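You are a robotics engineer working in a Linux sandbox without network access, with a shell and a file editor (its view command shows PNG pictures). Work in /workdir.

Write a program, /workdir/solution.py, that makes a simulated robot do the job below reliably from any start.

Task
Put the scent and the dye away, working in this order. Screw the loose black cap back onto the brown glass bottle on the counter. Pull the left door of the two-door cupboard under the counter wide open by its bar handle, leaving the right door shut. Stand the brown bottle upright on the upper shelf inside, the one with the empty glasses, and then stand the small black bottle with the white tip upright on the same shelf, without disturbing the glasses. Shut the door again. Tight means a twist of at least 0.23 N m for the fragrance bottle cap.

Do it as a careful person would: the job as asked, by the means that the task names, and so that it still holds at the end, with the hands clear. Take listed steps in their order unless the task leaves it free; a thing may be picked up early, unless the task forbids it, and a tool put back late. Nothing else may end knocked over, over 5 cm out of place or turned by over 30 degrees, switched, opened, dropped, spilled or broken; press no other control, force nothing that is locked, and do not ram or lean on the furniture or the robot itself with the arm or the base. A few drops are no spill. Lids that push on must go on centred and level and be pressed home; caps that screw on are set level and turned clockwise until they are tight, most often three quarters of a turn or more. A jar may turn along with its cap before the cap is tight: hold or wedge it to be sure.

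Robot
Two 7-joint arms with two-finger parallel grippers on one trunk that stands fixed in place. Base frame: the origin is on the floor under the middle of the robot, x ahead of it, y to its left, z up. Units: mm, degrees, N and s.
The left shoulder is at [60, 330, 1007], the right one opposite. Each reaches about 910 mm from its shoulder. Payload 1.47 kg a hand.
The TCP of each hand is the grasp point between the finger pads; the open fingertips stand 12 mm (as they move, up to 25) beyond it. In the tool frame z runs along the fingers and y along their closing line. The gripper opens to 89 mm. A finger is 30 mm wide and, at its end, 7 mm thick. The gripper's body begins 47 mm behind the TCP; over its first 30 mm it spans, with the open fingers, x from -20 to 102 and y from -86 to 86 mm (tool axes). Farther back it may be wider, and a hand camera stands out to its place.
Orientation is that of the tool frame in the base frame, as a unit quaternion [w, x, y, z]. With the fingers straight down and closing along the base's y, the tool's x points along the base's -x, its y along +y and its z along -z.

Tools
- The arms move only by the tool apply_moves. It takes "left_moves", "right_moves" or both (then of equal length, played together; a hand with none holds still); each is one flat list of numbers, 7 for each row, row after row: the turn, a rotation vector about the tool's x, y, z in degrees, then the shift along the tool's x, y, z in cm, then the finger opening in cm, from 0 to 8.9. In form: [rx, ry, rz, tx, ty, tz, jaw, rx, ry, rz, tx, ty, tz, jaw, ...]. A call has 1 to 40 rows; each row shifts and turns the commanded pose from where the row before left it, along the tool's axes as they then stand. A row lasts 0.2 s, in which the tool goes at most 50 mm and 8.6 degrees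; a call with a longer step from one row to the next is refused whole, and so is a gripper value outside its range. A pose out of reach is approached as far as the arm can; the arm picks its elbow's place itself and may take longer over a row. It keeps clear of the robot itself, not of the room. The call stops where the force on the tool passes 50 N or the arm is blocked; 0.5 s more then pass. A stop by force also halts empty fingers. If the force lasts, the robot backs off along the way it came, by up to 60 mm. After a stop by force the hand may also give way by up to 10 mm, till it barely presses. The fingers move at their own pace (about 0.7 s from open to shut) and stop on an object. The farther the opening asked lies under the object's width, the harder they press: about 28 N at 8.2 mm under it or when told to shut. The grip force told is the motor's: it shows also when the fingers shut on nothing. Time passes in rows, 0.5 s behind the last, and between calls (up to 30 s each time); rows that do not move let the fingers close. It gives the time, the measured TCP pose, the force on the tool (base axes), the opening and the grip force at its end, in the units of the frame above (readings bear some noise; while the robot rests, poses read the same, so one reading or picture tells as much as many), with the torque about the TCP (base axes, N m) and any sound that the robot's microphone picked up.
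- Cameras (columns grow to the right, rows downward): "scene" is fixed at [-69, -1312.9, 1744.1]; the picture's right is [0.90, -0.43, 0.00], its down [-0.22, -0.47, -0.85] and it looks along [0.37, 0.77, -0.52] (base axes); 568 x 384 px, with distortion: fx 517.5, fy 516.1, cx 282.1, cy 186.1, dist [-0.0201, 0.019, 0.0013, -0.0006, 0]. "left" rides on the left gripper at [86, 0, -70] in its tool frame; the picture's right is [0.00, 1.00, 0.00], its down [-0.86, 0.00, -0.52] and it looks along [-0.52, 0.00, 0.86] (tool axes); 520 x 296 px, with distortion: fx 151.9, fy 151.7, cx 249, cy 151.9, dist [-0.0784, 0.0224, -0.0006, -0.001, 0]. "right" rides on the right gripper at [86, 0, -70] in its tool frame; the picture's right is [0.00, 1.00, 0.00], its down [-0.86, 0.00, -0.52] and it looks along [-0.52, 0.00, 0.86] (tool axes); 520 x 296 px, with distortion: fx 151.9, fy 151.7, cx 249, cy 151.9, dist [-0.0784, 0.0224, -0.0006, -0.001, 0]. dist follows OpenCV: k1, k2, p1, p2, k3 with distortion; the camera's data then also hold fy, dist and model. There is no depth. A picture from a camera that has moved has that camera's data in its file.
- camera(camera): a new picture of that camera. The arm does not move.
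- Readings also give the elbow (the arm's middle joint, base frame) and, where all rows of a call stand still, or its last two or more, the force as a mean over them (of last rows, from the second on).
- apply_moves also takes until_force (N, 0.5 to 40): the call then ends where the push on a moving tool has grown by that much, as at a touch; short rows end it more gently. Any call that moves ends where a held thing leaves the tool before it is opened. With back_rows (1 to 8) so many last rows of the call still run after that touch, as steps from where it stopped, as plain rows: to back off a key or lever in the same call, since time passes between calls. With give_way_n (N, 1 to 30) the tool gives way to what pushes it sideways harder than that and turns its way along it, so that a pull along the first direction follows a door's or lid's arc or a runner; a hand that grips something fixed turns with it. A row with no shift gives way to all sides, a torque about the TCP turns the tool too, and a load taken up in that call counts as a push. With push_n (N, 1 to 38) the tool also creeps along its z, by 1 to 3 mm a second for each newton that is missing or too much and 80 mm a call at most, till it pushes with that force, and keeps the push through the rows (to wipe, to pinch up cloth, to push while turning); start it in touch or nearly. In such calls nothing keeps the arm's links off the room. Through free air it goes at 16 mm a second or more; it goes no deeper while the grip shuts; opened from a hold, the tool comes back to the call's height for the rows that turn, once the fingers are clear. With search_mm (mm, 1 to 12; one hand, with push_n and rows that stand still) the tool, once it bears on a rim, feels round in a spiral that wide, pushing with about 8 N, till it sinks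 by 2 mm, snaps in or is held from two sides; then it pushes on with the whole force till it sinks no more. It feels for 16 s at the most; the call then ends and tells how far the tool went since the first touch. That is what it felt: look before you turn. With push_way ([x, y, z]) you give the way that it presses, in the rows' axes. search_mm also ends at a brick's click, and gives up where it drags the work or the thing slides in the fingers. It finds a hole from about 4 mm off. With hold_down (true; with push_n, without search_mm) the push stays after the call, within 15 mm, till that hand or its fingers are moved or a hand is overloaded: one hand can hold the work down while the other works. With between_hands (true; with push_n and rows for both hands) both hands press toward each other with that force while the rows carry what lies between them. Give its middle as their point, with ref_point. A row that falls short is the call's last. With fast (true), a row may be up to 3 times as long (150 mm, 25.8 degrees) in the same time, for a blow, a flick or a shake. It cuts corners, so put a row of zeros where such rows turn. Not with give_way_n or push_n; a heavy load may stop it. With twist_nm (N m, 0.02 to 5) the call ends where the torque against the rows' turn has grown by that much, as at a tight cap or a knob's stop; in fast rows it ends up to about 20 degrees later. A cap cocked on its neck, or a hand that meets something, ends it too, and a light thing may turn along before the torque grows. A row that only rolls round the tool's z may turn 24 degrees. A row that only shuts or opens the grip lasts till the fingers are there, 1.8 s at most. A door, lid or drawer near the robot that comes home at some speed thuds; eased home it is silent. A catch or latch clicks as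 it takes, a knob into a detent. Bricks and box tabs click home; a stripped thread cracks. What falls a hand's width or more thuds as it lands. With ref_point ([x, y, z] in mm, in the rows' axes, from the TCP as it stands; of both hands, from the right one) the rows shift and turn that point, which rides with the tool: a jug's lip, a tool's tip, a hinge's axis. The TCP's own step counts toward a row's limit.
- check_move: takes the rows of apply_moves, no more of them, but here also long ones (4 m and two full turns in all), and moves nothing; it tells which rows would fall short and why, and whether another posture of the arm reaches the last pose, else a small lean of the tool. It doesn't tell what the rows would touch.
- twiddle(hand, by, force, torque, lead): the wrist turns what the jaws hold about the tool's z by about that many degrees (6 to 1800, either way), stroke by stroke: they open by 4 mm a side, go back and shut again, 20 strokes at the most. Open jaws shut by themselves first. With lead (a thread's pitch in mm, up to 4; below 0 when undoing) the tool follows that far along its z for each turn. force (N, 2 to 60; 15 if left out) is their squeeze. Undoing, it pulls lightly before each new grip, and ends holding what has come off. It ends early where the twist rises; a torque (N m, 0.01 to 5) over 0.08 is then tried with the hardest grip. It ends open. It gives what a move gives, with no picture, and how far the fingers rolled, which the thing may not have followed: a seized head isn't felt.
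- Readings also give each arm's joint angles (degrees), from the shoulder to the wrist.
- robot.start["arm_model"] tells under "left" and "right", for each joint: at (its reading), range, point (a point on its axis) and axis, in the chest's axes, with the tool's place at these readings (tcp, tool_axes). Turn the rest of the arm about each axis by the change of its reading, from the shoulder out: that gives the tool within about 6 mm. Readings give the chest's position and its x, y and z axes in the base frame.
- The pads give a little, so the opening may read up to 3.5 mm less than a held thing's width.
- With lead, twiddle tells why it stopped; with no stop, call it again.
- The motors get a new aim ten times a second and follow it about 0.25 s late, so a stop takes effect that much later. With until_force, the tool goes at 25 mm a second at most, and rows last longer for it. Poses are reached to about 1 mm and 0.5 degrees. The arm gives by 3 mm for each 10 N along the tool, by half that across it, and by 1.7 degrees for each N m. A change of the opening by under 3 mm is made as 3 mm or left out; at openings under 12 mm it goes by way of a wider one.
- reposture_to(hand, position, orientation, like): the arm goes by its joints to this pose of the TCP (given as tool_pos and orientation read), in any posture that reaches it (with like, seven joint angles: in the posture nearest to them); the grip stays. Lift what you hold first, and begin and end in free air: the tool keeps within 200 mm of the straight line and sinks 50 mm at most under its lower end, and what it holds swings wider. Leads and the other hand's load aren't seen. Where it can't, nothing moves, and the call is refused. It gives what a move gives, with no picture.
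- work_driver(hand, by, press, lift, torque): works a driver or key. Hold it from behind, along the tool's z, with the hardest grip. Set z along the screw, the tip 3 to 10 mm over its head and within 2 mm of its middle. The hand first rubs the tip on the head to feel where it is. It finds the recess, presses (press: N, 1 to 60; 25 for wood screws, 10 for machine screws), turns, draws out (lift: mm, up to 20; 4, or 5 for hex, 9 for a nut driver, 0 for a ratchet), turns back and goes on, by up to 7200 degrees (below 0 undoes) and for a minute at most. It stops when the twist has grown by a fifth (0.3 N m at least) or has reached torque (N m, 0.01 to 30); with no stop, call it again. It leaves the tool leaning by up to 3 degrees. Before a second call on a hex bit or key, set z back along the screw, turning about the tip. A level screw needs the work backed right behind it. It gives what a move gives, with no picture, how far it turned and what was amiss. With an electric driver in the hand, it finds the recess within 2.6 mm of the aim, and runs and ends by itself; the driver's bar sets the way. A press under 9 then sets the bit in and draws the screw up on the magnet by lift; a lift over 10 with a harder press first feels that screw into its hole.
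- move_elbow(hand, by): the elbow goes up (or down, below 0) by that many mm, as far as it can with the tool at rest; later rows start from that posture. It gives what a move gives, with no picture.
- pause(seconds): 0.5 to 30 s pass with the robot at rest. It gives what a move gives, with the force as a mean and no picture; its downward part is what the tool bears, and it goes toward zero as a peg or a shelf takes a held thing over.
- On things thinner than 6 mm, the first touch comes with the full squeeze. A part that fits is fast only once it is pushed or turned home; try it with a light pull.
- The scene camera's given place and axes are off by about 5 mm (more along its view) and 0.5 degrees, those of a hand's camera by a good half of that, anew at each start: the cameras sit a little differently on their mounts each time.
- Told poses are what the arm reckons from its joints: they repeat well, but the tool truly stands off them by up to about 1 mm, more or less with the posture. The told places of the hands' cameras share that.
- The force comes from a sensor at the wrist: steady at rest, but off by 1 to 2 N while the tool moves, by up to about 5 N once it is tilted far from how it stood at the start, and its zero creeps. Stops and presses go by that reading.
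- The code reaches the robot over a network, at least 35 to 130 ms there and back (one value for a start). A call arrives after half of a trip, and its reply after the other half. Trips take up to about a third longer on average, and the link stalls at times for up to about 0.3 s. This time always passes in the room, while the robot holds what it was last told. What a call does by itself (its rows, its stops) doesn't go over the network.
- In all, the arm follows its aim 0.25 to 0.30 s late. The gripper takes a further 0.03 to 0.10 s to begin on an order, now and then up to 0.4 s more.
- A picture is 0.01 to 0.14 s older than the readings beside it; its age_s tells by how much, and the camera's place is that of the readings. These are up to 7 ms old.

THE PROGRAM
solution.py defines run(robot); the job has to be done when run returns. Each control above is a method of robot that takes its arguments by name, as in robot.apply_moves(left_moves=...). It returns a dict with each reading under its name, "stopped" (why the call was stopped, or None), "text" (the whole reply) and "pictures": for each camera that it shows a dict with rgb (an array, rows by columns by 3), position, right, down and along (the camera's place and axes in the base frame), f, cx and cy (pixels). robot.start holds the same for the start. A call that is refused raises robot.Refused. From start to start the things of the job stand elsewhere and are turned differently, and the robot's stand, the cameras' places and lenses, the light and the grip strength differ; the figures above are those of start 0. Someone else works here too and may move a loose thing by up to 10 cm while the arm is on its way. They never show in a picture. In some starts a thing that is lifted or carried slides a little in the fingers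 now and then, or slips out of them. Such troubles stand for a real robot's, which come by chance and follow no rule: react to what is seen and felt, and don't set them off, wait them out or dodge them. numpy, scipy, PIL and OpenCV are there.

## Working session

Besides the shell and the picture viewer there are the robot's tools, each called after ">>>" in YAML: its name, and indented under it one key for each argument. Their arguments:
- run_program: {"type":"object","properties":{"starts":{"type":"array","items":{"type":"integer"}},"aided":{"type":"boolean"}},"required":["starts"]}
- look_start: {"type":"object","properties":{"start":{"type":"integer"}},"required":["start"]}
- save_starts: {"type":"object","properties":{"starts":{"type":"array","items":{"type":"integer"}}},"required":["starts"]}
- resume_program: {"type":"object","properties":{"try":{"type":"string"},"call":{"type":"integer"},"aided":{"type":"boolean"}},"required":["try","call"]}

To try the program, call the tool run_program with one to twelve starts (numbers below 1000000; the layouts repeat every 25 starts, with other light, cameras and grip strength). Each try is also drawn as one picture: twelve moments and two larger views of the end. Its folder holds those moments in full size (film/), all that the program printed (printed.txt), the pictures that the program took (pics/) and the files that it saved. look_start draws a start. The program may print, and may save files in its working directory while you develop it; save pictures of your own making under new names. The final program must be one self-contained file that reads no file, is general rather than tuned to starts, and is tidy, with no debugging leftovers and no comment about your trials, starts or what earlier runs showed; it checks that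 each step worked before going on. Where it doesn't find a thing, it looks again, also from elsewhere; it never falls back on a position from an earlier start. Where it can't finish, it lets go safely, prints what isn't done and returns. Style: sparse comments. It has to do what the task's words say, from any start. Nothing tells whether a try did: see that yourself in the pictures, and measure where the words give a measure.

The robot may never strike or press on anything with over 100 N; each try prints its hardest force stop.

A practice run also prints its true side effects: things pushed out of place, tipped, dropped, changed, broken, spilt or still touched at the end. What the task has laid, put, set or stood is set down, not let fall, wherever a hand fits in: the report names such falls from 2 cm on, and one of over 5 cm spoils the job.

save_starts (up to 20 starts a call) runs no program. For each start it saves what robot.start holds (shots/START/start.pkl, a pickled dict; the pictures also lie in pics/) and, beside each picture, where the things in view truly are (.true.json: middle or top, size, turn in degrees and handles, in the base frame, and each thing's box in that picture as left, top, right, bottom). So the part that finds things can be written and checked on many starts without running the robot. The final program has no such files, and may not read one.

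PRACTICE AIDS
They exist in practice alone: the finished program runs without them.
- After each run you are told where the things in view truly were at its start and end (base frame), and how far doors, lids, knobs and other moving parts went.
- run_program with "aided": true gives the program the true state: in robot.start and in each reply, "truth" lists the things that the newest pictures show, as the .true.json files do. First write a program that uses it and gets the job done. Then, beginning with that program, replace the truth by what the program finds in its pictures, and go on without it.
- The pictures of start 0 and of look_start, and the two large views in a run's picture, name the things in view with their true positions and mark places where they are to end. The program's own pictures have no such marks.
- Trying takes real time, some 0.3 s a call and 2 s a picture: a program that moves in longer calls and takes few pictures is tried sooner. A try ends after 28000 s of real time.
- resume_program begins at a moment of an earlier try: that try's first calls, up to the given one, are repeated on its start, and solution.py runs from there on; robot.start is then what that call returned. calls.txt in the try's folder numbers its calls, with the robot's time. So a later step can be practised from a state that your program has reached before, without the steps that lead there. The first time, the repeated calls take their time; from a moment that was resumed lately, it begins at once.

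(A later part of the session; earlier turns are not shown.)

```bash
cd /workdir; grep -n "Trouble\|  > " runs/031_start1/log.txt | tail -22 | cut -c1-170; n=$(grep -n "to the door" runs/031_start1/log.txt | head -1 | cut -d: -f1); sed -n "$n,+14p" runs/031_start1/log.txt | cut -c1-230;  n=$(grep -n "Trouble" runs/031_start1/log.txt | head -1 | cut -d: -f1); sed -n "$((n-5)),+12p" runs/031_start1/log.txt | cut -c1-230
```

```text
46:  > right to the cap n238 cost 1.1 lead True tag -90 q [ 22.  40. -32.  46.  20.  98.  29.] dev 1.7
56:  > right to the neck n109 cost 0.6 lead True tag 124.0 q [ 31.  34. -15.  54.   8.  93. -41.] dev 1.4
72:  > right to the cap n29 cost 1.7 lead True tag  q [ 30.  35. -15.  52.   9.  94.  10.] dev 2.4
76:  > left to hold the bottle n23 cost 1.6 lead True tag [-26.  13.  42.] q [ 77.  -2. -21. 142.  44. -44. -28.] dev 5.2
91:  > left to park the left hand n269 cost 0.7 lead True tag  q [  34.  -35.  -21.   97.  -13.  116. -129.] dev 5.5
93:  > right to the door n105 cost 1.8 lead True tag [819   0   1  42  88   0] q [  34.   -7.  -15.  146. -112.   17.  124.] dev 0.4
105:  > right to the bottle n305 cost 2.7 lead True tag [-28.  20.] q [ 61.   6. -13. 114. -78.  67. 115.] dev 1.4
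115:  > right to set the bottle down n109 cost 2.2 lead True tag [ 742. -117.  520.] q [  58.   66.   -7.  104. -102.   61.  171.] dev 1.4
125:  > right to the dye n269 cost 3.0 lead True tag [ 1. 28.] q [ 54.  19. -17.  97. -71.  31.  92.] dev 0.4
135:  > right to set the dye down n137 cost 2.3 lead True tag [707.  43. 520.] q [ -8.  88.  25. 118. -22. -70. -37.] dev 5.2
151:  > right to the door n137 cost 2.2 lead False tag [819   0   1  33  88 180] q [ 22.  42.  65.  87. -39.  78.  -1.] dev 2.5
153:Trouble: the right hand was stopped (stopped in row 6 (right hand): the force on the tool passed its limit at 69 N (the readings are from after the stop); the command
156:  > right to the door n134 cost 0.8 lead True tag [819   0   1  33  88 180] q [ 23.  41.  63.  87. -37.  77.  -2.] dev 1.0
158:Trouble: the right hand was stopped (stopped in row 6 (right hand): the force on the tool passed its limit at 64 N (the readings are from after the stop); the command
161:  > right to the door n133 cost 0.8 lead True tag [819   0   1  33  88 180] q [ 23.  40.  63.  87. -37.  77.  -2.] dev 1.0
163:Trouble: the right hand was stopped (stopped in row 5 (right hand): the force on the tool passed its limit at 50 N (the readings are from after the stop); the command
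166:  > right to the door n133 cost 0.9 lead True tag [819   0   1  33  88 180] q [ 23.  40.  63.  87. -37.  77.  -2.] dev 0.5
168:Trouble: the right hand was stopped (stopped in row 6 (right hand): the force on the tool passed its limit at 75 N (the readings are from after the stop); the command
171:  > right to the door n149 cost 0.8 lead True tag [819   0   1  33  88 180] q [ 24.  40.  62.  88. -36.  77.  -2.] dev 0.7
173:Trouble: the right hand was stopped (stopped in row 5 (right hand): the force on the tool passed its limit at 50 N (the readings are from after the stop); the command
176:  > right to the door n151 cost 0.9 lead True tag [819   0   1  33  88 180] q [ 23.  40.  63.  87. -37.  77.  -2.] dev 0.5
178:Trouble: the right hand was stopped (stopped in row 6 (right hand): the force on the tool passed its limit at 77 N (the readings are from after the stop); the command
  > right to the door n105 cost 1.8 lead True tag [819   0   1  42  88   0] q [  34.   -7.  -15.  146. -112.   17.  124.] dev 0.4
   #82 t159.9 apply_ r6  p[579.8, -169.5, 821.9] F[-0.1, -0.2, -0.2] T[0.04, -0.04, 0.03] w41.5/0 
   #83 t161.1 apply_ r1  p[579.9, -169.6, 822.1] F[-0.5, -0.6, -0.4] T[0.16, -0.01, 0.15] w12.0/28 
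   #84 t162.8 apply_ r5  p[493.4, -146.7, 822.8] F[1.6, 2.8, -4.3] T[-0.04, -0.04, -0.03] w12.0/28 
   #85 t164.4 apply_ r5  p[417.5, -103.7, 822.0] F[3.2, 3.3, -11.2] T[-0.06, -0.15, -0.06] w12.0/28 
   #86 t166.2 apply_ r5  p[354.9, -43.8, 820.2] F[8.7, 6.4, -21.3] T[-0.12, -0.39, -0.19] w11.5/28 
   #87 t167.8 apply_ r5  p[307.9, 29.5, 821.6] F[12.3, 4.4, -22.1] T[-0.2, -0.47, -0.24] w11.5/28 
   #88 t169.4 apply_ r5  p[279.9, 114.7, 823.6] F[9.0, 0.3, -22.2] T[-0.34, -0.6, -0.37] w11.3/28 
   #89 t171.1 apply_ r5  p[275.2, 206.2, 828.1] F[6.7, -3.0, -32.9] T[-0.09, -0.31, -0.81] w11.5/28 
   #90 t172.1 apply_ r1  p[272.5, 216.9, 844.0] F[0.2, -0.1, -0.5] T[0.01, 0.03, 0.0] w42.0/0 
   #91 t173.6 apply_ r4  p[272.8, 218.0, 953.2] F[0.0, 0.0, -0.4] T[0.0, 0.01, 0.01] w42.0/0 
   #92 t188.4 apply_ r18  p[565.4, -59.5, 1076.0] F[-0.7, 0.2, -0.4] T[-0.02, -0.08, 0.02] w76.1/0 
  > right to the bottle n305 cost 2.7 lead True tag [-28.  20.] q [ 61.   6. -13. 114. -78.  67. 115.] dev 1.4
   look 93 bottle {'dye': [717.6, 62.6], 'bottle': [633.8, -92.7]}
   #94 t190.1 apply_ r4  p[568.1, -58.0, 979.3] F[0.0, 0.2, -0.6] T[-0.04, -0.06, -0.01] w76.1/0 
   #132 t279.1 repost r  dev 2.3 p[395.9, 59.6, 885.3] F[0.4, -0.2, -0.3] T[0.02, 0.07, -0.02] w41.5/0 
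   #133 t282.1 apply_ r12  p[275.9, 209.5, 935.3] F[0.2, -0.1, 0.0] T[0.01, 0.04, 0.01] w41.5/0 
   #134 t282.9 apply_ r1  p[276.7, 210.3, 935.4] F[0.3, -0.2, -0.3] T[0.02, 0.04, 0.0] w41.5/0 
  > right to the door n137 cost 2.2 lead False tag [819   0   1  33  88 180] q [ 22.  42.  65.  87. -39.  78.  -1.] dev 2.5
   #135 t285.0 apply_ r6  p[277.6, 216.3, 890.6] F[-0.3, -2.4, 4.7] T[-0.08, 0.16, 0.03] w39.6/1 stopped in row 6 (right hand): the force on the tool passed its limit  stops so far: 1, the hardest at 69 N
Trouble: the right hand was stopped (stopped in row 6 (right hand): the force on the tool passed its limit at 69 N (the readings are from after the stop); the commanded pose is now the measured one).
   survey (array([627.6, 182.8,   0. ]), -0.1) {'bottle': [743.1, -117.1], 'dye': [707.8, 42.4]}
   #139 t287.6 apply_ r1  p[277.1, 208.6, 935.0] F[0.1, -0.2, -0.4] T[0.03, 0.02, 0.01] w42.7/0  stops so far: 1, the hardest at 69 N
  > right to the door n134 cost 0.8 lead True tag [819   0   1  33  88 180] q [ 23.  41.  63.  87. -37.  77.  -2.] dev 1.0
   #140 t289.3 apply_ r6  p[275.8, 210.4, 890.8] F[0.0, -2.9, 4.5] T[-0.08, 0.13, 0.08] w38.4/0 stopped in row 6 (right hand): the force on the tool passed its limit  stops so far: 2, the hardest at 69 N
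Trouble: the right hand was stopped (stopped in row 6 (right hand): the force on the tool passed its limit at 64 N (the readings are from after the stop); the commanded pose is now the measured one).
   survey (array([627.6, 182.8,   0. ]), -0.1) {'bottle': [743.1, -117.1], 'dye': [707.8, 42.4]}
   #144 t292.7 apply_ r1  p[277.6, 210.2, 933.9] F[0.4, -0.1, -0.4] T[0.0, 0.04, 0.0] w41.5/0  stops so far: 2, the hardest at 69 N
```

```bash
cd /workdir; n=$(grep -n "to the door" runs/031_start8/log.txt | head -1 | cut -d: -f1); sed -n "$n,+14p" runs/031_start8/log.txt | cut -c1-200;  n=$(grep -n "to the door" runs/031_start8/log.txt | head -2 | tail -1| cut -d: -f1); sed -n "$n,+36p" runs/031_start8/log.txt | cut -c1-230
```

```text
  > right to the door n93 cost 2.2 lead False tag [819   0   1  33  75 180] q [  11.   -9.    5.  153. -145.   23.  -23.] dev 1.6
   #103 t200.1 apply_ r6  p[581.3, -225.6, 821.9] F[-0.2, 0.0, -0.4] T[0.0, -0.06, 0.0] w42.0/0 
   #104 t201.4 apply_ r1  p[580.7, -220.4, 821.8] F[0.7, 6.5, -0.4] T[0.01, 0.01, 0.05] w11.6/28 
   #105 t203.0 apply_ r5  p[494.9, -198.2, 822.7] F[5.8, 15.2, -1.7] T[-0.03, 0.0, -0.01] w11.6/28 
   #106 t204.6 apply_ r5  p[420.5, -157.9, 822.8] F[14.4, 19.1, -11.4] T[-0.16, -0.37, -0.08] w11.6/28 
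   #107 t206.3 apply_ r5  p[357.7, -99.9, 822.1] F[18.7, 14.1, -16.4] T[0.08, -0.4, -0.32] w11.6/28 
   #108 t208.0 apply_ r5  p[308.2, -23.7, 822.2] F[18.4, 8.8, -17.9] T[-0.14, -0.41, -0.22] w11.6/28 
   #109 t209.6 apply_ r5  p[279.6, 63.1, 822.6] F[5.8, 1.2, -14.5] T[-0.29, -0.52, -0.06] w11.6/28 
   #110 t211.3 apply_ r5  p[274.8, 158.4, 823.4] F[-1.4, -0.9, -20.9] T[-0.38, 0.04, -0.49] w11.9/28 
   #111 t213.1 apply_ r1  p[274.4, 158.4, 823.6] F[0.2, 0.2, -0.2] T[-0.03, 0.04, -0.02] w41.5/0 
   #112 t214.5 apply_ r4  p[276.1, 190.9, 943.0] F[0.6, -0.1, -0.2] T[0.0, 0.07, -0.02] w41.5/0 
   #113 t233.2 apply_ r26  p[566.3, -107.5, 1074.0] F[0.0, 1.0, -1.1] T[-0.09, -0.14, -0.14] w75.7/0 
  > right to the bottle n317 cost 2.6 lead True tag [-10.  20.] q [ 22.  -9.  13. 131. -94.  40. 116.] dev 1.6
   look 114 bottle {'dye': [744.5, -20.5], 'bottle': [639.8, -118.8]}
   #115 t235.2 apply_ r4  p[566.0, -104.4, 979.0] F[-0.1, 0.8, -0.8] T[-0.07, -0.11, -0.1] w75.7/0 
  > right to the door n86 cost 1.3 lead True tag [819   0   1  33  75 180] q [ 48.  35.  30.  78. -21.  87. -12.] dev 1.1
   #150 t312.0 apply_ r6  p[279.8, 157.2, 824.0] F[0.4, 0.0, 0.0] T[-0.01, 0.05, -0.02] w42.3/0 
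   #151 t313.3 apply_ r1  p[274.9, 158.8, 824.0] F[-7.7, -0.8, 1.4] T[-0.07, 0.11, -0.52] w11.6/28 
   #152 t315.0 apply_ r5  p[278.5, 71.7, 824.1] F[-17.7, -3.6, 3.7] T[0.07, 0.33, -0.5] w11.6/28 
   #153 t316.6 apply_ r5  p[304.1, -13.9, 823.6] F[-25.9, -12.2, 7.2] T[0.29, 0.5, -0.3] w11.6/28 
   #154 t318.3 apply_ r5  p[349.2, -88.3, 824.0] F[-20.6, -15.4, 7.7] T[-0.02, 0.34, 0.1] w11.6/28 
   #155 t319.9 apply_ r5  p[406.8, -146.2, 826.1] F[-11.6, -12.5, 3.9] T[-0.14, 0.18, 0.23] w11.6/28 
   #156 t321.5 apply_ r5  p[477.7, -189.8, 827.7] F[-3.0, -6.7, 5.9] T[-0.07, 0.06, -0.07] w11.6/28 
   #157 t323.2 apply_ r5  p[556.8, -215.5, 828.5] F[1.1, 0.6, 10.1] T[-0.23, 0.1, 0.02] w11.6/28 
   #158 t324.9 apply_ r15 {'until_force': 10.0} p[568.5, -217.5, 828.4] F[2.3, 0.9, -0.8] T[-0.04, -0.04, 0.11] w11.6/28 stopped in row 6 (right hand): the force on the tool changed by as muc
   #159 t326.1 apply_ r1  p[567.4, -217.5, 828.2] F[0.0, 0.1, -0.4] T[-0.02, -0.05, 0.0] w42.0/0  heard: click
   #160 t327.6 apply_ r4  p[473.6, -215.0, 885.8] F[-0.1, 0.3, -0.7] T[-0.03, -0.09, -0.03] w42.0/0 
   #161 t330.8 apply_ r1  p[475.8, -220.4, 883.4] F[-0.2, 0.4, -0.4] T[-0.04, -0.07, -0.04] w42.0/0 
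  > right to the door n274 cost 0.7 lead True tag [819   0   1  33  60 180] q [   4.  -12.   14.  155. -141.   23.  -24.] dev 0.7
   #162 t332.6 apply_ r6  p[567.8, -223.2, 822.1] F[0.1, 0.8, -0.6] T[-0.09, -0.08, -0.09] w42.0/0 
   #163 t334.3 apply_ r1  p[567.7, -219.8, 821.5] F[0.4, 4.1, -0.2] T[-0.11, 0.06, 0.03] w11.9/28 
   #164 t335.9 apply_ r5  p[554.5, -217.5, 821.5] F[3.9, 7.6, -0.4] T[0.04, 0.06, 0.05] w11.9/28 
   #165 t338.1 apply_ r14 {'until_force': 10.0} p[568.2, -220.3, 821.7] F[-0.7, 0.2, -0.6] T[0.0, -0.13, 0.13] w11.9/28 stopped in row 8 (right hand): the force on the tool changed by as muc
   #166 t339.4 apply_ r1  p[568.3, -220.4, 821.8] F[-0.4, 0.1, -0.6] T[-0.02, -0.11, -0.01] w41.5/0 
   #167 t340.8 apply_ r4  p[476.2, -219.3, 881.4] F[0.2, 0.4, -0.4] T[-0.04, -0.06, -0.04] w41.5/0 
   #168 t343.6 apply_ r1  p[475.9, -220.4, 882.7] F[-0.1, 0.3, -0.4] T[-0.04, -0.07, -0.03] w41.5/0 
  > right to the door n267 cost 0.7 lead True tag [819   0   1  33  45 180] q [   4.  -12.   14.  155. -141.   23.  -24.] dev 0.6
   #169 t346.2 apply_ r6  p[567.5, -222.0, 822.6] F[-0.1, 0.4, -0.4] T[-0.04, -0.06, -0.04] w41.5/0 
   #170 t347.4 apply_ r1  p[567.3, -219.9, 822.5] F[0.3, 4.1, -0.2] T[0.0, -0.01, 0.01] w11.9/28 
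   #171 t349.1 apply_ r5  p[554.8, -217.6, 822.2] F[4.0, 6.2, -0.5] T[-0.02, -0.14, -0.07] w11.9/28 
   #172 t351.2 apply_ r14 {'until_force': 10.0} p[567.8, -220.2, 822.7] F[-0.7, 0.6, 0.1] T[-0.07, 0.02, 0.04] w11.9/28 stopped in row 7 (right hand): the force on the tool changed by as muc
   #173 t352.5 apply_ r1  p[567.8, -220.2, 822.6] F[-0.1, 0.6, -0.3] T[-0.06, -0.06, -0.07] w41.5/0 
   #174 t354.7 apply_ r4  p[476.2, -219.0, 882.7] F[0.0, 0.4, -0.3] T[-0.05, -0.04, -0.04] w41.5/0 
   #175 t357.7 apply_ r1  p[475.8, -219.9, 881.7] F[-0.2, 0.5, -0.3] T[-0.06, -0.05, -0.05] w41.5/0 
  > right to the door n268 cost 0.7 lead True tag [819   0   1  33  88 180] q [   4.  -12.   15.  155. -140.   23.  -24.] dev 0.4
   #176 t359.7 apply_ r6  p[567.1, -222.1, 821.8] F[0.0, 0.1, -0.7] T[-0.02, -0.09, 0.01] w41.5/0 
   #177 t360.9 apply_ r1  p[567.4, -219.8, 822.0] F[0.7, 3.3, -0.5] T[0.1, -0.07, 0.02] w11.9/28 
   #178 t362.5 apply_ r5  p[553.8, -217.4, 821.7] F[3.9, 6.9, -0.3] T[-0.14, 0.04, -0.04] w11.9/28 
   #179 t364.6 apply_ r14 {'until_force': 10.0} p[568.0, -220.1, 822.3] F[-0.5, 0.8, -0.4] T[-0.03, -0.06, 0.17] w11.9/28 stopped in row 7 (right hand): the force on the tool changed by as muc
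   #180 t365.9 apply_ r1  p[568.0, -220.0, 822.2] F[-0.3, 0.2, -0.4] T[-0.03, -0.06, -0.02] w41.5/0 
   #181 t367.3 apply_ r4  p[475.8, -219.2, 882.3] F[-0.1, 0.7, -0.3] T[-0.06, -0.04, -0.07] w41.5/0 
   #182 t370.0 apply_ r1  p[475.8, -219.0, 882.2] F[-0.1, 0.5, -0.4] T[-0.05, -0.06, -0.05] w41.5/0 
```

```bash
cd /workdir; n=$(grep -n "Trouble" runs/031_start5/log.txt | head -1 | cut -d: -f1); sed -n "$((n-22)),+42p" runs/031_start5/log.txt | cut -c1-200; for s in 7 17; do n=$(grep -n "Trouble" runs/031_start$s/log.txt | head -1 | cut -d: -f1); sed -n "$((n-12)),+30p" runs/031_start$s/log.txt | grep -v "^   #" | cut -c1-200; done
```

```text
   #94 t175.8 apply_ r22  p[310.3, -371.4, 1246.3] F[0.0, -0.1, 0.0] T[0.02, 0.01, 0.0] w76.5/0 
  > right to park the right hand n323 cost 0.5 lead True tag  q [ 12. -32. -11.  97.  -6. 114. -40.] dev 3.7
   #95 t184.2 apply_ l22  p[792.5, 168.0, 1142.5] F[0.1, 0.5, -0.3] T[-0.06, -0.01, -0.02] w42.4/0 
   #96 t185.3 repost l  dev 1.8 p[797.1, 160.8, 1145.3] F[-0.1, 0.3, -0.6] T[-0.08, -0.04, 0.02] w42.4/0 
   #97 t190.3 apply_ l21  p[808.1, 92.2, 1061.0] F[0.2, 0.6, -0.1] T[-0.02, 0.01, -0.03] w42.4/0 
   #98 t191.7 repost l  dev 0.9 p[792.4, 94.4, 1031.2] F[0.1, 0.3, 0.0] T[-0.01, 0.01, -0.02] w42.4/0 
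   #99 t196.6 apply_ l21  p[614.3, 233.8, 896.0] F[0.2, 0.7, 0.3] T[-0.09, 0.04, -0.01] w42.4/0 
   #100 t197.4 apply_ l1  p[614.2, 233.6, 896.9] F[0.4, 0.9, 0.2] T[-0.1, 0.04, -0.01] w42.4/0 
  > left to the door n21 cost 3.2 lead False tag [819   0   1  42  88 180] q [  4.  47.  40.  92.  96. -75. 124.] dev 4.0
   #102 t200.2 apply_ l6  p[671.5, 290.8, 823.0] F[0.1, 0.8, 0.4] T[-0.12, 0.04, -0.05] w42.4/0 
   #103 t201.4 apply_ l1  p[672.0, 290.3, 823.2] F[-1.8, -0.1, 0.5] T[-0.17, 0.09, -0.13] w11.5/24 
   #104 t203.0 apply_ l5  p[595.5, 245.5, 823.9] F[1.8, -1.9, 0.6] T[-0.04, -0.02, -0.05] w12.0/24 
   #105 t204.6 apply_ l5  p[510.9, 221.5, 823.0] F[0.0, -0.8, -3.1] T[-0.12, -0.01, -0.05] w12.0/24 
   #106 t206.2 apply_ l5  p[423.3, 219.3, 821.3] F[0.5, 2.7, -12.7] T[-0.04, -0.39, -0.16] w11.5/24 
   #107 t207.9 apply_ l5  p[336.8, 238.7, 823.9] F[4.9, 7.8, -17.0] T[-0.04, -0.28, -0.5] w11.5/24 
   #108 t209.5 apply_ l5  p[257.9, 278.8, 826.8] F[12.2, 13.5, -21.1] T[0.0, -0.22, -0.76] w11.5/24 
   #109 t212.3 apply_ l5  p[193.1, 335.8, 826.9] F[16.6, 12.2, -17.6] T[-0.07, -0.24, -0.64] w11.2/24 
   #110 t214.0 apply_ l1  p[192.2, 335.3, 826.8] F[0.2, 0.0, 0.1] T[-0.01, 0.04, -0.01] w41.9/0 
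   #111 t215.6 apply_ l4  p[185.2, 334.5, 867.9] F[0.0, 0.1, 0.1] T[-0.01, 0.0, -0.01] w41.9/0  left hand out of reach, approached as far as the arm can: row 2 (row 2: the arm would meet the robot's b
   #112 t233.4 apply_ l17  p[412.0, 438.5, 999.9] F[0.4, 0.3, 0.6] T[-0.05, 0.1, 0.0] w76.0/0 
   #113 t234.5 repost l  dev 7.4 p[426.7, 441.0, 1010.5] F[0.2, 0.4, 0.5] T[-0.06, 0.07, -0.01] w76.0/0 
   #114 t238.0 apply_ l13  p[581.0, 441.2, 1131.0] F[0.2, 0.9, 0.2] T[-0.05, 0.03, -0.08] w76.0/0 
Trouble: the left arm took another posture than planned.
   survey (array([455.9, 570.4,   0. ]), 45.2) {'dye': [715.5, 587.7], 'bottle': [645.4, 445.5]}
   #118 t251.8 apply_ l3  p[603.1, 427.9, 1146.1] F[0.5, 1.1, 0.2] T[-0.04, 0.05, -0.12] w76.0/0 
   #119 t253.7 repost l  dev 7.4 p[630.1, 402.3, 1165.1] F[0.3, 0.9, 0.2] T[-0.03, 0.05, -0.08] w76.0/0 
   #120 t254.9 repost l  dev 0.7 p[641.2, 387.5, 1171.6] F[0.4, 0.9, 0.1] T[-0.02, 0.03, -0.1] w76.0/0 
   #121 t257.8 apply_ l7  p[669.2, 335.2, 1180.8] F[0.2, 0.8, 0.0] T[-0.02, 0.02, -0.07] w76.0/0 
   #122 t258.9 repost l  dev 3.8 p[673.7, 320.3, 1178.9] F[0.4, 0.8, 0.5] T[-0.01, 0.09, -0.09] w76.0/0 
   #123 t261.9 apply_ l12  p[680.9, 268.6, 1136.9] F[0.1, 0.5, 0.3] T[-0.02, 0.05, -0.03] w76.0/0 
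   #124 t263.2 apply_ l3  p[678.6, 265.7, 1125.2] F[0.2, 0.5, 0.1] T[-0.04, 0.04, -0.03] w76.0/0 
   #125 t264.4 repost l  dev 6.4 p[673.5, 275.0, 1107.5] F[0.3, 0.3, 0.5] T[-0.03, 0.09, -0.01] w76.0/0 
   #126 t267.4 apply_ l11  p[655.3, 330.7, 1090.2] F[0.4, 0.1, 0.4] T[-0.05, 0.07, 0.01] w76.0/0 
   #127 t268.3 repost l  dev 6.0 p[647.9, 340.2, 1080.1] F[0.2, 0.8, 0.4] T[-0.12, 0.03, -0.02] w76.0/0 
   #128 t269.9 apply_ l5  p[630.5, 364.4, 1066.6] F[0.4, 1.3, 0.0] T[-0.11, 0.02, 0.0] w76.0/0 
   #129 t271.0 repost l  dev 0.3 p[624.2, 373.4, 1068.1] F[0.0, 1.4, 0.1] T[-0.11, -0.01, -0.03] w76.0/0 
   #130 t272.2 apply_ l3  p[621.7, 373.5, 1075.2] F[0.4, 1.7, -0.3] T[-0.05, -0.01, 0.01] w76.0/0 
   #131 t273.0 apply_ l1  p[621.3, 374.4, 1075.5] F[0.4, 1.5, -0.3] T[-0.04, 0.0, 0.02] w76.0/0 
  > left to the bottle n293 cost 2.8 lead False tag [71. 20.] q [-106.  -22.  115.  108.  -56.   65.  110.] dev 2.7
   look 132 bottle {'dye': [711.8, 614.1], 'bottle': [642.8, 448.5]}
   #133 t276.7 apply_ l1  p[618.9, 377.0, 1074.3] F[0.2, 1.5, -0.3] T[-0.03, -0.02, 0.0] w76.0/0 
  > left to the bottle n302 cost 1.4 lead True tag [72. 20.] q [-104.  -24.  111.  109.  -55.   64.  109.] dev 0.3
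   look 134 bottle {'dye': [711.8, 614.1], 'bottle': [642.7, 448.4]}
  > right to the dye n241 cost 9.1 lead True tag [50. 36.] q [ 74.  36. -70.  88. -95. -51. 109.] dev 0.7
   look 107 dye {'dye': [610.6, 130.1], 'bottle': [605.9, 41.7]}
   look 109 dye {'dye': [610.8, 130.2], 'bottle': [605.9, 41.7]}
   fit dye [-0.9 -1.6  5.8] 0.59
   fit dye [ 1.5 -0.1 -0.   1.4] 0.58
Trouble: no way was found to set the dye down.
  > right to set the dye down n281 cost 0.6 lead True tag [611. 130. 910.] q [ 63.  48. -56.  81. -83. -44. 101.] dev 0.4
   fit dye [ 2.2 -0.4 -0.2  1.8] 0.6
   fit dye [ 0.7 -0.3  0.5  1.5] 0.63
   fit dye [-2.1 -2.   5. ] 0.42
   survey (array([526.5, 180.3,   0. ]), -0.1) {'bottle': [605.9, 41.7], 'dye': [611.4, 129.3]}
  > right to the dye n191 cost 6.0 lead False tag [-57.  36.] q [ 60.  39. -89. 116.  15.  18.  32.] dev 2.6
   look 144 dye {'dye': [675.9, -631.7], 'bottle': [511.0, -677.7]}
   look 146 dye {'dye': [676.0, -631.9], 'bottle': [511.0, -677.7]}
   fit dye [-0.7 -0.2  1.1] 0.65
   fit dye [-0.9  0.3  0.1  0.5] 0.63
Trouble: no way was found to set the dye down.
  > right to set the dye down n312 cost 0.5 lead True tag [ 676. -632.  910.] q [ 36.  46. -66. 110.  20.   6.  32.] dev 0.1
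   fit dye [-0.5  0.2  0.1  1.5] 0.61
   fit dye [-1.   0.  -0.1  0.9] 0.65
   fit dye [-1.3  1.   2.3] 0.49
   survey (array([ 640.3, -383. ,    0. ]), -44.8) {'bottle': [511.0, -677.7], 'dye': [677.4, -631.6]}
  > right to the dye n256 cost 3.7 lead True tag [-66.  44.] q [ 51.  44. -85. 100.  18.  39.  38.] dev 0.5
   look 164 dye {'bottle': [511.0, -677.7], 'dye': [676.6, -632.0]}
   look 166 dye {'bottle': [511.0, -677.7], 'dye': [676.4, -631.9]}
   fit dye [-0.7 -0.4  2.7] 0.62
```

```bash
cd /workdir; grep -h "   fit" runs/031_start*/log.txt | awk '{printf "%s; ", $0} NR%3==0 {print ""}' | sed 's/  */ /g'; for s in 8 2; do n=$(grep -n "to the neck" runs/031_start$s/log.txt | head -1 | cut -d: -f1); sed -n "$n,+32p" runs/031_start$s/log.txt | cut -c1-170; done
```

```text
 fit open bottle [-0.9 1.3 -2.6] 0.64; fit open bottle [ 0.3 0.5 0.2 -1.8] 0.64; fit open bottle [ 0.4 0.1 -0.3 -0.1] 0.62; 
 fit open bottle [ 0.3 0.2 0.5 -0.3] 0.61; fit open bottle [ 0.3 2.3 -4.6] 0.53; fit bottle [ 1. 0.6 -4.6] 0.45; 
 fit bottle [-1.2 1. 0.1 -1.2] 0.46; fit bottle [-0.4 0.9 0.6 -2. ] 0.46; fit bottle [ 1. -0.2 0.1 -1.2] 0.41; 
 fit bottle [ 1.3 0.5 -5. ] 0.47; fit dye [ 0.1 0.9 -2.3] 0.47; fit dye [-2. 1.4 -0.3 1.8] 0.52; 
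 fit dye [-0.5 0.7 -0.7 0.1] 0.52; fit dye [-2. 2.1 -0.7 0.5] 0.57; fit dye [-1.4 0.8 -3.9] 0.49; 
 fit open bottle [ 0.4 -0.1 -2.2] 0.67; fit open bottle [ 1.2 0.2 0.2 -1.9] 0.68; fit open bottle [ 0.9 0.4 -0.2 -1.8] 0.68; 
 fit open bottle [ 0. 0.2 0.2 -1. ] 0.69; fit open bottle [-0.6 -0.2 -1.7] 0.58; fit bottle [ 3.1 1. -1.5] 0.5; 
 fit bottle [ 0.1 0.7 -0.1 1.5] 0.54; fit bottle [1. 1.5 0.8 0.2] 0.53; fit bottle [ 0.7 1.2 0.2 -0.1] 0.51; 
 fit bottle [-1.6 1.3 1.4] 0.58; fit bottle [-1.4 1.6 -2.1] 0.48; fit bottle [-2. -0.9 -0.6 -0.8] 0.48; 
 fit bottle [-0.8 0.4 -0.6 -1.1] 0.47; fit bottle [-0.5 -0.1 -0.4 0.7] 0.47; fit bottle [-2. 1.2 -0.3] 0.61; 
 fit dye [-0.7 -0.2 1.1] 0.65; fit dye [-0.9 0.3 0.1 0.5] 0.63; fit dye [-0.5 0.2 0.1 1.5] 0.61; 
 fit dye [-1. 0. -0.1 0.9] 0.65; fit dye [-1.3 1. 2.3] 0.49; fit dye [-0.7 -0.4 2.7] 0.62; 
 fit dye [-0.3 -0.1 -0.8 -0.8] 0.59; fit dye [ 0.5 0.1 -0.2 -0.4] 0.58; fit dye [-0. -0.9 -0.7 -0.6] 0.53; 
 fit dye [-1.7 0.8 3.7] 0.48; fit open bottle [2. 2.5 0.3] 0.51; fit open bottle [ 0.7 0. -0.3 -1.2] 0.54; 
 fit open bottle [ 0.9 0.1 0. -1.9] 0.54; fit open bottle [ 0.7 0.2 0. -2. ] 0.53; fit open bottle [2.3 1.7 0.3] 0.53; 
 fit bottle [-0.5 2. -1. ] 0.47; fit bottle [ 0. -0. -0.4 -1.3] 0.48; fit bottle [-0.3 0.8 0.1 0.9] 0.48; 
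 fit bottle [ 1.1 0.1 0. -1.6] 0.55; fit bottle [ 2.4 0.5 -4.3] 0.52; fit dye [-0.1 1.5 0.6] 0.55; 
 fit dye [-0.7 0.8 0.1 1.8] 0.6; fit dye [-2. 0.9 -0.1 1.2] 0.56; fit dye [-2. 1.2 0.8 1. ] 0.58; 
 fit dye [-1.2 1.2 0.3] 0.51; fit open bottle [-0.2 0.3 -4.9] 0.64; fit open bottle [ 0.3 -0.2 0.2 -0.2] 0.66; 
 fit open bottle [ 0.1 -0.2 0.3 -0.1] 0.63; fit open bottle [ 0.5 -0.2 0.1 -1.3] 0.63; fit open bottle [ 0.7 1.5 -4.9] 0.51; 
 fit bottle [ 0.6 1.9 -6. ] 0.43; fit bottle [ 6.8 4. -0.5 -0.6] 0.48; fit bottle [ 2.8 2.7 -0.6 -0. ] 0.48; 
 fit bottle [ 5.2 4.5 -0.6 -1.1] 0.48; fit bottle [ 0.8 -0.9 -5. ] 0.55; fit bottle [ 0.4 1.5 -6. ] 0.43; 
 fit bottle [ 0.2 0.1 -0.1 -0. ] 0.45; fit bottle [-1.1 0.7 -0.4 0.8] 0.45; fit bottle [ 0.3 -0.3 0.6 -1.8] 0.46; 
 fit bottle [ 1.3 2.7 -5. ] 0.49; fit dye [ 0. 0.4 -2.4] 0.53; fit dye [-1.6 0.9 0.3 2. ] 0.53; 
 fit dye [-1.4 0.3 -0. 1.7] 0.5; fit dye [ 1. -0.7 0.7 -0.1] 0.5; fit dye [ 2.5 0.8 -5. ] 0.43; 
 fit open bottle [-2.9 -3.3 3.6] 0.62; fit open bottle [ 0.1 0.2 0.3 -0.7] 0.63; fit open bottle [ 0.7 0.3 0.1 -1.4] 0.61; 
 fit open bottle [ 0.9 0.1 -0.1 -1.8] 0.57; fit open bottle [-1. -4.4 3.8] 0.49; fit bottle [-3.8 1. 2. ] 0.39; 
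 fit bottle [-0. 0.1 -0.1 -0.9] 0.44; fit bottle [-0.3 -0. -0.9 2. ] 0.29; fit bottle [-2. 0.6 0.1 1.1] 0.28; 
 fit bottle [-3.5 -1.6 1. ] 0.48; fit dye [-0.9 -1.6 5.8] 0.59; fit dye [ 1.5 -0.1 -0. 1.4] 0.58; 
 fit dye [ 2.2 -0.4 -0.2 1.8] 0.6; fit dye [ 0.7 -0.3 0.5 1.5] 0.63; fit dye [-2.1 -2. 5. ] 0.42; 
 fit dye [ 0.3 -1.6 4.8] 0.57; fit dye [ 1.3 0.3 -0.1 1.4] 0.56; fit dye [0.2 1.6 0.5 1.3] 0.64; 
 fit dye [0.7 0.6 0.3 1.3] 0.6; fit dye [-2.6 -1.5 1.3] 0.38; fit open bottle [ 0.3 0.4 -5. ] 0.64; 
 fit open bottle [-0.7 0.3 0.2 -0.3] 0.65; fit open bottle [ 6.7 0.5 0.4 -0.8] 0.52; fit open bottle [ 5.7 1.4 0.4 -0. ] 0.49; 
 fit open bottle [ 7.5 0.2 0.4 -0.7] 0.52; fit open bottle [ 0.6 0.1 -4. ] 0.53; fit bottle [-3.3 2. 1. ] 0.45; 
 fit bottle [-0. 0.1 -0.3 -0.7] 0.5; fit bottle [-0.1 0.6 -0.2 0.5] 0.48; fit bottle [ 0.3 0.2 -0.5 -1.4] 0.57; 
 fit bottle [ 1.2 2.5 -2.2] 0.46; fit dye [-0.8 2.4 1.7] 0.55; fit dye [-0.9 0.5 0.1 0.4] 0.57; 
 fit dye [-1.9 1. -0.7 0.2] 0.54; fit dye [-1.8 1.4 -0.2 -0.1] 0.54; fit dye [-2.4 1.8 2.1] 0.48; 
  > right to the neck n124 cost 0.6 lead True tag 186.0 q [ 43.  38. -43.  55.  25.  95.  24.] dev 0.9
   look 51 bottle {'dye': [744.5, -20.5], 'bottle': [637.2, -116.8]}
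   #52 t99.8 apply_ r2  p[638.5, -119.5, 1052.0] F[0.1, -0.6, -0.3] T[0.09, 0.0, 0.01] w28.1/28 
   #53 t100.9 pause r {'seconds': 0.5} p[638.6, -119.5, 1052.4] F[0.1, -0.6, -0.2] T[0.09, 0.01, 0.0] w28.1/28 
   #54 t103.4 apply_ r14 {'until_force': 3.0} p[638.8, -120.0, 1039.0] F[0.2, -0.7, 0.8] T[0.09, 0.03, 0.0] w28.1/28 stopped in row 9 (right hand): the force on the tool 
   #55 t105.0 apply_ r5  p[639.0, -120.0, 1035.8] F[0.4, -0.3, -0.2] T[0.06, 0.02, 0.01] w28.1/28 
   #56 t106.8 apply_ r6 {'until_force': 3.0} p[638.8, -120.0, 1028.9] F[0.4, -0.4, 0.5] T[0.02, 0.04, 0.01] w28.1/28 stopped in row 6 (right hand): the force on the tool 
   #57 t107.9 apply_ r1  p[638.8, -120.0, 1028.8] F[0.1, -0.4, -0.1] T[0.06, 0.0, 0.01] w48.1/0 
   #58 t108.7 apply_ r1  p[638.8, -120.0, 1028.9] F[0.0, -0.4, -0.1] T[0.06, 0.0, 0.01] w48.1/0 
   #59 t111.3 apply_ r9  p[639.2, -119.6, 1029.0] F[0.3, -0.5, -0.1] T[0.09, 0.04, 0.0] w48.1/0 
   #60 t112.8 apply_ r1  p[639.2, -119.6, 1029.0] F[0.5, -0.6, 0.0] T[0.09, 0.05, 0.01] w27.5/28 
   #61 t118.1 apply_ r23 {'push_n': 9.0} p[639.7, -119.6, 1026.5] F[0.8, -0.6, 9.2] T[0.11, 0.14, 0.02] w27.5/28 
   #62 t119.7 apply_ r1  p[639.5, -119.7, 1026.6] F[0.1, -0.3, -0.1] T[0.05, 0.02, 0.0] w47.6/0 
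   #63 t120.8 apply_ r2  p[639.4, -119.6, 1078.1] F[0.0, -0.3, -0.4] T[0.05, 0.0, 0.01] w47.6/0 
   #64 t128.1 apply_ r28  p[638.8, -120.2, 1075.7] F[-0.1, -0.3, 0.1] T[0.04, -0.02, -0.01] w37.7/0 
  > right to the cap n30 cost 1.7 lead True tag  q [ 36.  35. -30.  53.  17.  95.   5.] dev 0.8
   look 65 bottle {'dye': [744.5, -20.5], 'bottle': [639.6, -117.8]}
   #66 t129.5 apply_ r2  p[638.9, -118.6, 1024.6] F[0.3, -0.1, 0.3] T[0.01, 0.05, 0.0] w37.7/0 
   #67 t136.3 apply_ l26  p[494.2, -41.0, 1100.6] F[-0.3, -0.4, -0.4] T[-0.01, -0.01, 0.0] w75.7/0 
  > left to hold the bottle n20 cost 1.7 lead True tag [-28.  13.  42.] q [ 87.   2. -32. 138.  42. -43. -26.] dev 9.7
   #68 t139.3 apply_ l11  p[638.7, -119.8, 950.9] F[-0.2, -0.4, -0.1] T[0.0, 0.03, 0.0] w75.7/0 
   #69 t141.8 apply_ l1  p[638.6, -119.8, 951.1] F[0.0, -0.1, -0.5] T[-0.01, 0.01, 0.0] w46.1/28 
   #70 t142.9 pause l {'seconds': 0.5} p[638.2, -120.4, 951.2] F[0.1, -0.7, -0.5] T[-0.03, -0.01, -0.03] w46.1/28 
   #71 t144.0 apply_ r1  p[639.8, -119.9, 1025.1] F[1.1, -2.3, 0.9] T[-0.08, -0.01, -0.01] w28.1/28 
   #72 t146.8 apply_ r10 {'twist_nm': 0.18} p[639.5, -119.6, 1024.8] F[0.0, -1.1, 0.4] T[0.05, 0.05, -0.14] w28.1/28 stopped in row 10 (right hand): the torque grew by th
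   #73 t148.2 apply_ r4  p[639.4, -119.7, 1024.8] F[-0.1, -0.9, 0.2] T[-0.01, -0.02, 0.24] w28.1/28 
   #74 t149.6 apply_ r4  p[639.5, -119.8, 1024.8] F[0.2, -0.6, 0.2] T[0.0, 0.01, 0.29] w28.1/28 
   #75 t151.0 apply_ r4  p[639.5, -119.8, 1024.7] F[0.3, -0.9, 0.5] T[0.05, 0.03, 0.32] w28.1/28 
   #76 t152.4 apply_ r4  p[639.5, -119.9, 1024.7] F[0.1, -0.5, 0.3] T[0.01, 0.02, 0.37] w28.1/29 
   #77 t153.7 apply_ l1  p[638.5, -119.0, 951.6] F[-0.5, -0.3, -0.6] T[-0.04, -0.05, -0.02] w76.3/0 
   #78 t156.1 apply_ l9  p[493.2, -42.9, 1099.4] F[0.3, -0.1, -0.4] T[-0.05, 0.01, -0.08] w76.3/0 
   #79 t157.2 apply_ r1  p[639.5, -119.9, 1024.7] F[0.1, -0.2, 0.2] T[0.04, 0.01, 0.0] w38.0/0 
   #80 t158.6 apply_ r3  p[639.3, -119.2, 1084.3] F[0.2, -0.6, 0.3] T[0.1, 0.02, 0.0] w38.0/0 
  > right to the neck n104 cost 0.7 lead True tag 217.0 q [ 61.  42. -62.  57.  37.  98.  73.] dev 1.3
   look 39 bottle {'dye': [717.6, 72.7], 'bottle': [591.9, -23.9]}
   #40 t67.0 apply_ r2  p[590.7, -26.3, 1051.6] F[-0.1, -0.1, 0.0] T[0.0, -0.02, 0.01] w28.5/28 
   #41 t68.1 pause r {'seconds': 0.5} p[590.7, -26.1, 1052.0] F[0.1, -0.2, -0.2] T[0.02, 0.02, 0.0] w28.5/28 
   #42 t70.5 apply_ r14 {'until_force': 3.0} p[591.0, -25.6, 1037.1] F[-0.3, -0.3, 0.4] T[0.0, -0.03, 0.0] w28.5/28 stopped in row 9 (right hand): the force on the tool c
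   #43 t72.1 apply_ r5  p[590.9, -25.6, 1034.0] F[-0.2, -0.3, -0.4] T[0.0, -0.02, 0.01] w28.5/28 
   #44 t73.8 apply_ r6 {'until_force': 3.0} p[590.4, -25.5, 1026.9] F[-0.2, -0.2, 0.3] T[-0.02, 0.0, 0.01] w28.5/28 stopped in row 6 (right hand): the force on the tool c
   #45 t74.8 apply_ r1  p[590.4, -25.4, 1026.9] F[0.0, -0.2, 0.1] T[0.01, 0.0, 0.01] w48.5/0 
   #46 t75.6 apply_ r1  p[590.4, -25.4, 1027.8] F[-0.2, 0.1, -0.1] T[-0.02, -0.03, 0.01] w48.5/0 
   #47 t78.2 apply_ r10  p[591.1, -26.0, 1028.1] F[0.2, -0.2, 0.0] T[0.01, 0.03, 0.01] w48.5/0 
   #48 t79.3 apply_ r1  p[590.8, -25.4, 1027.5] F[-0.1, -0.1, -0.1] T[0.02, -0.02, 0.0] w28.0/28 
   #49 t84.5 apply_ r23 {'push_n': 9.0} p[591.9, -25.5, 1024.8] F[1.3, 1.0, 8.5] T[-0.05, 0.04, 0.04] w28.0/28 
   #50 t85.9 apply_ r1  p[591.9, -25.5, 1024.8] F[0.0, 0.2, -0.2] T[-0.03, 0.0, 0.01] w48.0/0 
   #51 t87.1 apply_ r3  p[591.3, -25.8, 1078.0] F[0.0, 0.1, -0.1] T[-0.02, 0.0, 0.0] w48.0/0 
   #52 t94.7 apply_ r28  p[591.0, -25.4, 1075.9] F[0.0, 0.0, 0.1] T[-0.01, 0.0, 0.0] w38.0/0 
  > right to the cap n27 cost 1.9 lead True tag  q [ 52.  36. -40.  55.  23.  95.   8.] dev 0.4
   look 53 bottle {'dye': [717.6, 72.7], 'bottle': [595.8, -23.3]}
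   #54 t96.0 apply_ r2  p[591.2, -25.3, 1026.1] F[-0.5, 0.2, 0.5] T[-0.04, -0.06, -0.01] w38.0/0 
   #55 t102.0 apply_ l26  p[439.6, 41.7, 1100.4] F[-1.0, -2.0, -0.7] T[0.02, -0.15, 0.33] w76.5/0 
  > left to hold the bottle n22 cost 1.7 lead True tag [-24.  13.  42.] q [ 69. -15.  -9. 154.  52. -49. -33.] dev 2.3
   #56 t104.8 apply_ l11  p[593.7, -25.8, 952.3] F[-1.2, -2.1, -0.8] T[0.03, -0.16, 0.36] w76.5/0 
   #57 t106.5 apply_ l1  p[593.4, -25.4, 952.2] F[-1.1, -2.0, -0.8] T[0.01, -0.15, 0.36] w46.5/28 
   #58 t107.5 pause l {'seconds': 0.5} p[593.4, -25.4, 952.2] F[-1.0, -2.0, -0.8] T[0.01, -0.15, 0.36] w46.5/28 
   #59 t108.5 apply_ r1  p[591.9, -25.1, 1025.5] F[-0.3, 1.0, 0.3] T[0.0, 0.02, 0.0] w28.0/28 
   #60 t111.3 apply_ r10 {'twist_nm': 0.18} p[592.0, -25.1, 1025.2] F[0.2, 0.9, 0.1] T[0.01, 0.02, -0.15] w28.0/28 stopped in row 10 (right hand): the torque grew by the 
   #61 t112.7 apply_ r4  p[592.0, -25.1, 1025.2] F[-0.1, -0.2, 0.3] T[-0.03, 0.01, 0.24] w28.0/28 
   #62 t114.0 apply_ r4  p[591.9, -25.2, 1025.2] F[-0.4, -0.3, 0.1] T[-0.02, -0.02, 0.27] w28.0/27 
   #63 t115.4 apply_ r4  p[591.9, -25.2, 1025.2] F[0.0, -0.3, -0.1] T[-0.01, 0.01, 0.33] w28.0/28 
   #64 t116.8 apply_ r4  p[591.9, -25.3, 1025.2] F[-0.1, 0.1, 0.2] T[-0.05, 0.0, 0.26] w27.5/28 
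   #65 t118.2 apply_ r4  p[592.0, -25.5, 1025.1] F[0.7, -0.4, 0.1] T[-0.06, 0.05, 0.35] w27.5/28 
   #66 t119.4 apply_ l1  p[592.7, -25.9, 952.2] F[-1.1, -2.1, -1.1] T[0.01, -0.2, 0.35] w75.5/0 
   #67 t121.8 apply_ l9  p[439.5, 40.3, 1100.4] F[-1.1, -2.1, -0.8] T[0.02, -0.17, 0.36] w75.5/0 
   #68 t122.7 apply_ r1  p[592.0, -25.4, 1025.1] F[0.2, 0.1, 0.1] T[-0.01, 0.02, 0.01] w37.5/0 
```

```bash
cd /workdir; n=$(grep -n "REFUSED" runs/031_start5/log.txt | head -1 | cut -d: -f1); sed -n "$((n-10)),+22p" runs/031_start5/log.txt | cut -c1-330; grep -h "out of reach" runs/0[123]*/log.txt | cut -c1-330
```

```text
   #169 t349.2 apply_ l14  p[623.8, 254.5, 741.4] F[0.5, 1.4, 0.0] T[-0.07, 0.03, -0.06] w41.9/0 
   #170 t350.3 repost l  dev 4.7 p[626.3, 253.0, 757.0] F[0.5, 1.4, 0.0] T[-0.08, 0.02, -0.07] w41.9/0 
   #171 t353.9 apply_ l15  p[606.8, 267.5, 864.4] F[0.5, 1.7, 0.3] T[-0.12, 0.06, -0.1] w41.9/0 
   #172 t355.1 repost l  dev 0.4 p[599.8, 270.1, 875.4] F[0.5, 1.3, 0.2] T[-0.09, 0.04, -0.07] w41.9/0 
   #173 t356.1 repost l  dev 0.7 p[582.3, 279.2, 895.9] F[0.3, 1.5, 0.4] T[-0.11, 0.05, -0.09] w41.9/0 
   #174 t359.5 apply_ l14  p[493.9, 317.9, 940.4] F[0.5, 0.8, 0.3] T[-0.09, 0.07, -0.02] w41.9/0 
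   #175 t360.6 repost l  dev 0.5 p[485.9, 320.0, 942.5] F[0.6, 1.0, 0.3] T[-0.11, 0.09, -0.03] w41.9/0 
   #176 t364.0 apply_ l14  p[362.5, 348.5, 947.9] F[0.5, 0.6, 0.1] T[-0.08, 0.08, 0.01] w41.9/0 
   #177 t365.0 repost l  dev 1.6 p[353.3, 350.0, 947.5] F[0.5, 0.8, 0.1] T[-0.11, 0.07, 0.0] w41.9/0 
   #178 t368.8 apply_ l14  p[219.4, 344.4, 936.2] F[0.5, 0.4, -0.1] T[-0.06, 0.07, 0.0] w41.9/0 
   # 179 reposture_to REFUSED reposture_to was refused (it found no way there; nothing moved)
Trouble: reposture_to was refused (it found no way there; nothing moved).
   survey (array([455.9, 570.4,   0. ]), 45.2) {'bottle': [610.5, 530.1], 'dye': [697.0, 443.4]}
   #183 t372.1 apply_ l2  p[190.9, 338.7, 934.8] F[0.4, 0.3, -0.4] T[-0.05, 0.06, 0.0] w41.9/0 
   #184 t373.8 apply_ l5  p[205.7, 334.6, 951.2] F[0.1, 0.5, -0.3] T[-0.08, 0.02, 0.0] w41.9/0 
   # 185 reposture_to REFUSED reposture_to was refused (it found no way there; nothing moved)
Trouble: reposture_to was refused (it found no way there; nothing moved).
   survey (array([455.9, 570.4,   0. ]), 45.2) {'bottle': [610.5, 530.1], 'dye': [697.0, 443.4]}
   #189 t377.1 apply_ l5  p[203.1, 336.7, 950.6] F[0.3, 0.3, -0.1] T[-0.05, 0.05, 0.01] w41.9/0 
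   # 190 reposture_to REFUSED reposture_to was refused (it found no way there; nothing moved)
Trouble: reposture_to was refused (it found no way there; nothing moved).
   survey (array([455.9, 570.4,   0. ]), 45.2) {'bottle': [610.5, 530.1], 'dye': [697.0, 443.4]}
   #194 t380.6 apply_ l5  p[211.5, 333.1, 954.6] F[0.3, 0.4, -0.2] T[-0.07, 0.04, 0.0] w41.9/0 
   #33 t70.2 apply_ r3  p[645.1, -90.1, 1094.1] F[-0.1, -0.2, 0.0] T[0.02, -0.02, -0.01] w48.0/0  right hand out of reach, approached as far as the arm can: row 1 (row 1: the arm is stretched; short by 5.0 mm and 0.0 degrees)
   #111 t215.6 apply_ l4  p[185.2, 334.5, 867.9] F[0.0, 0.1, 0.1] T[-0.01, 0.0, -0.01] w41.9/0  left hand out of reach, approached as far as the arm can: row 2 (row 2: the arm would meet the robot's body; short by 18.0 mm and 0.0 degrees)
```

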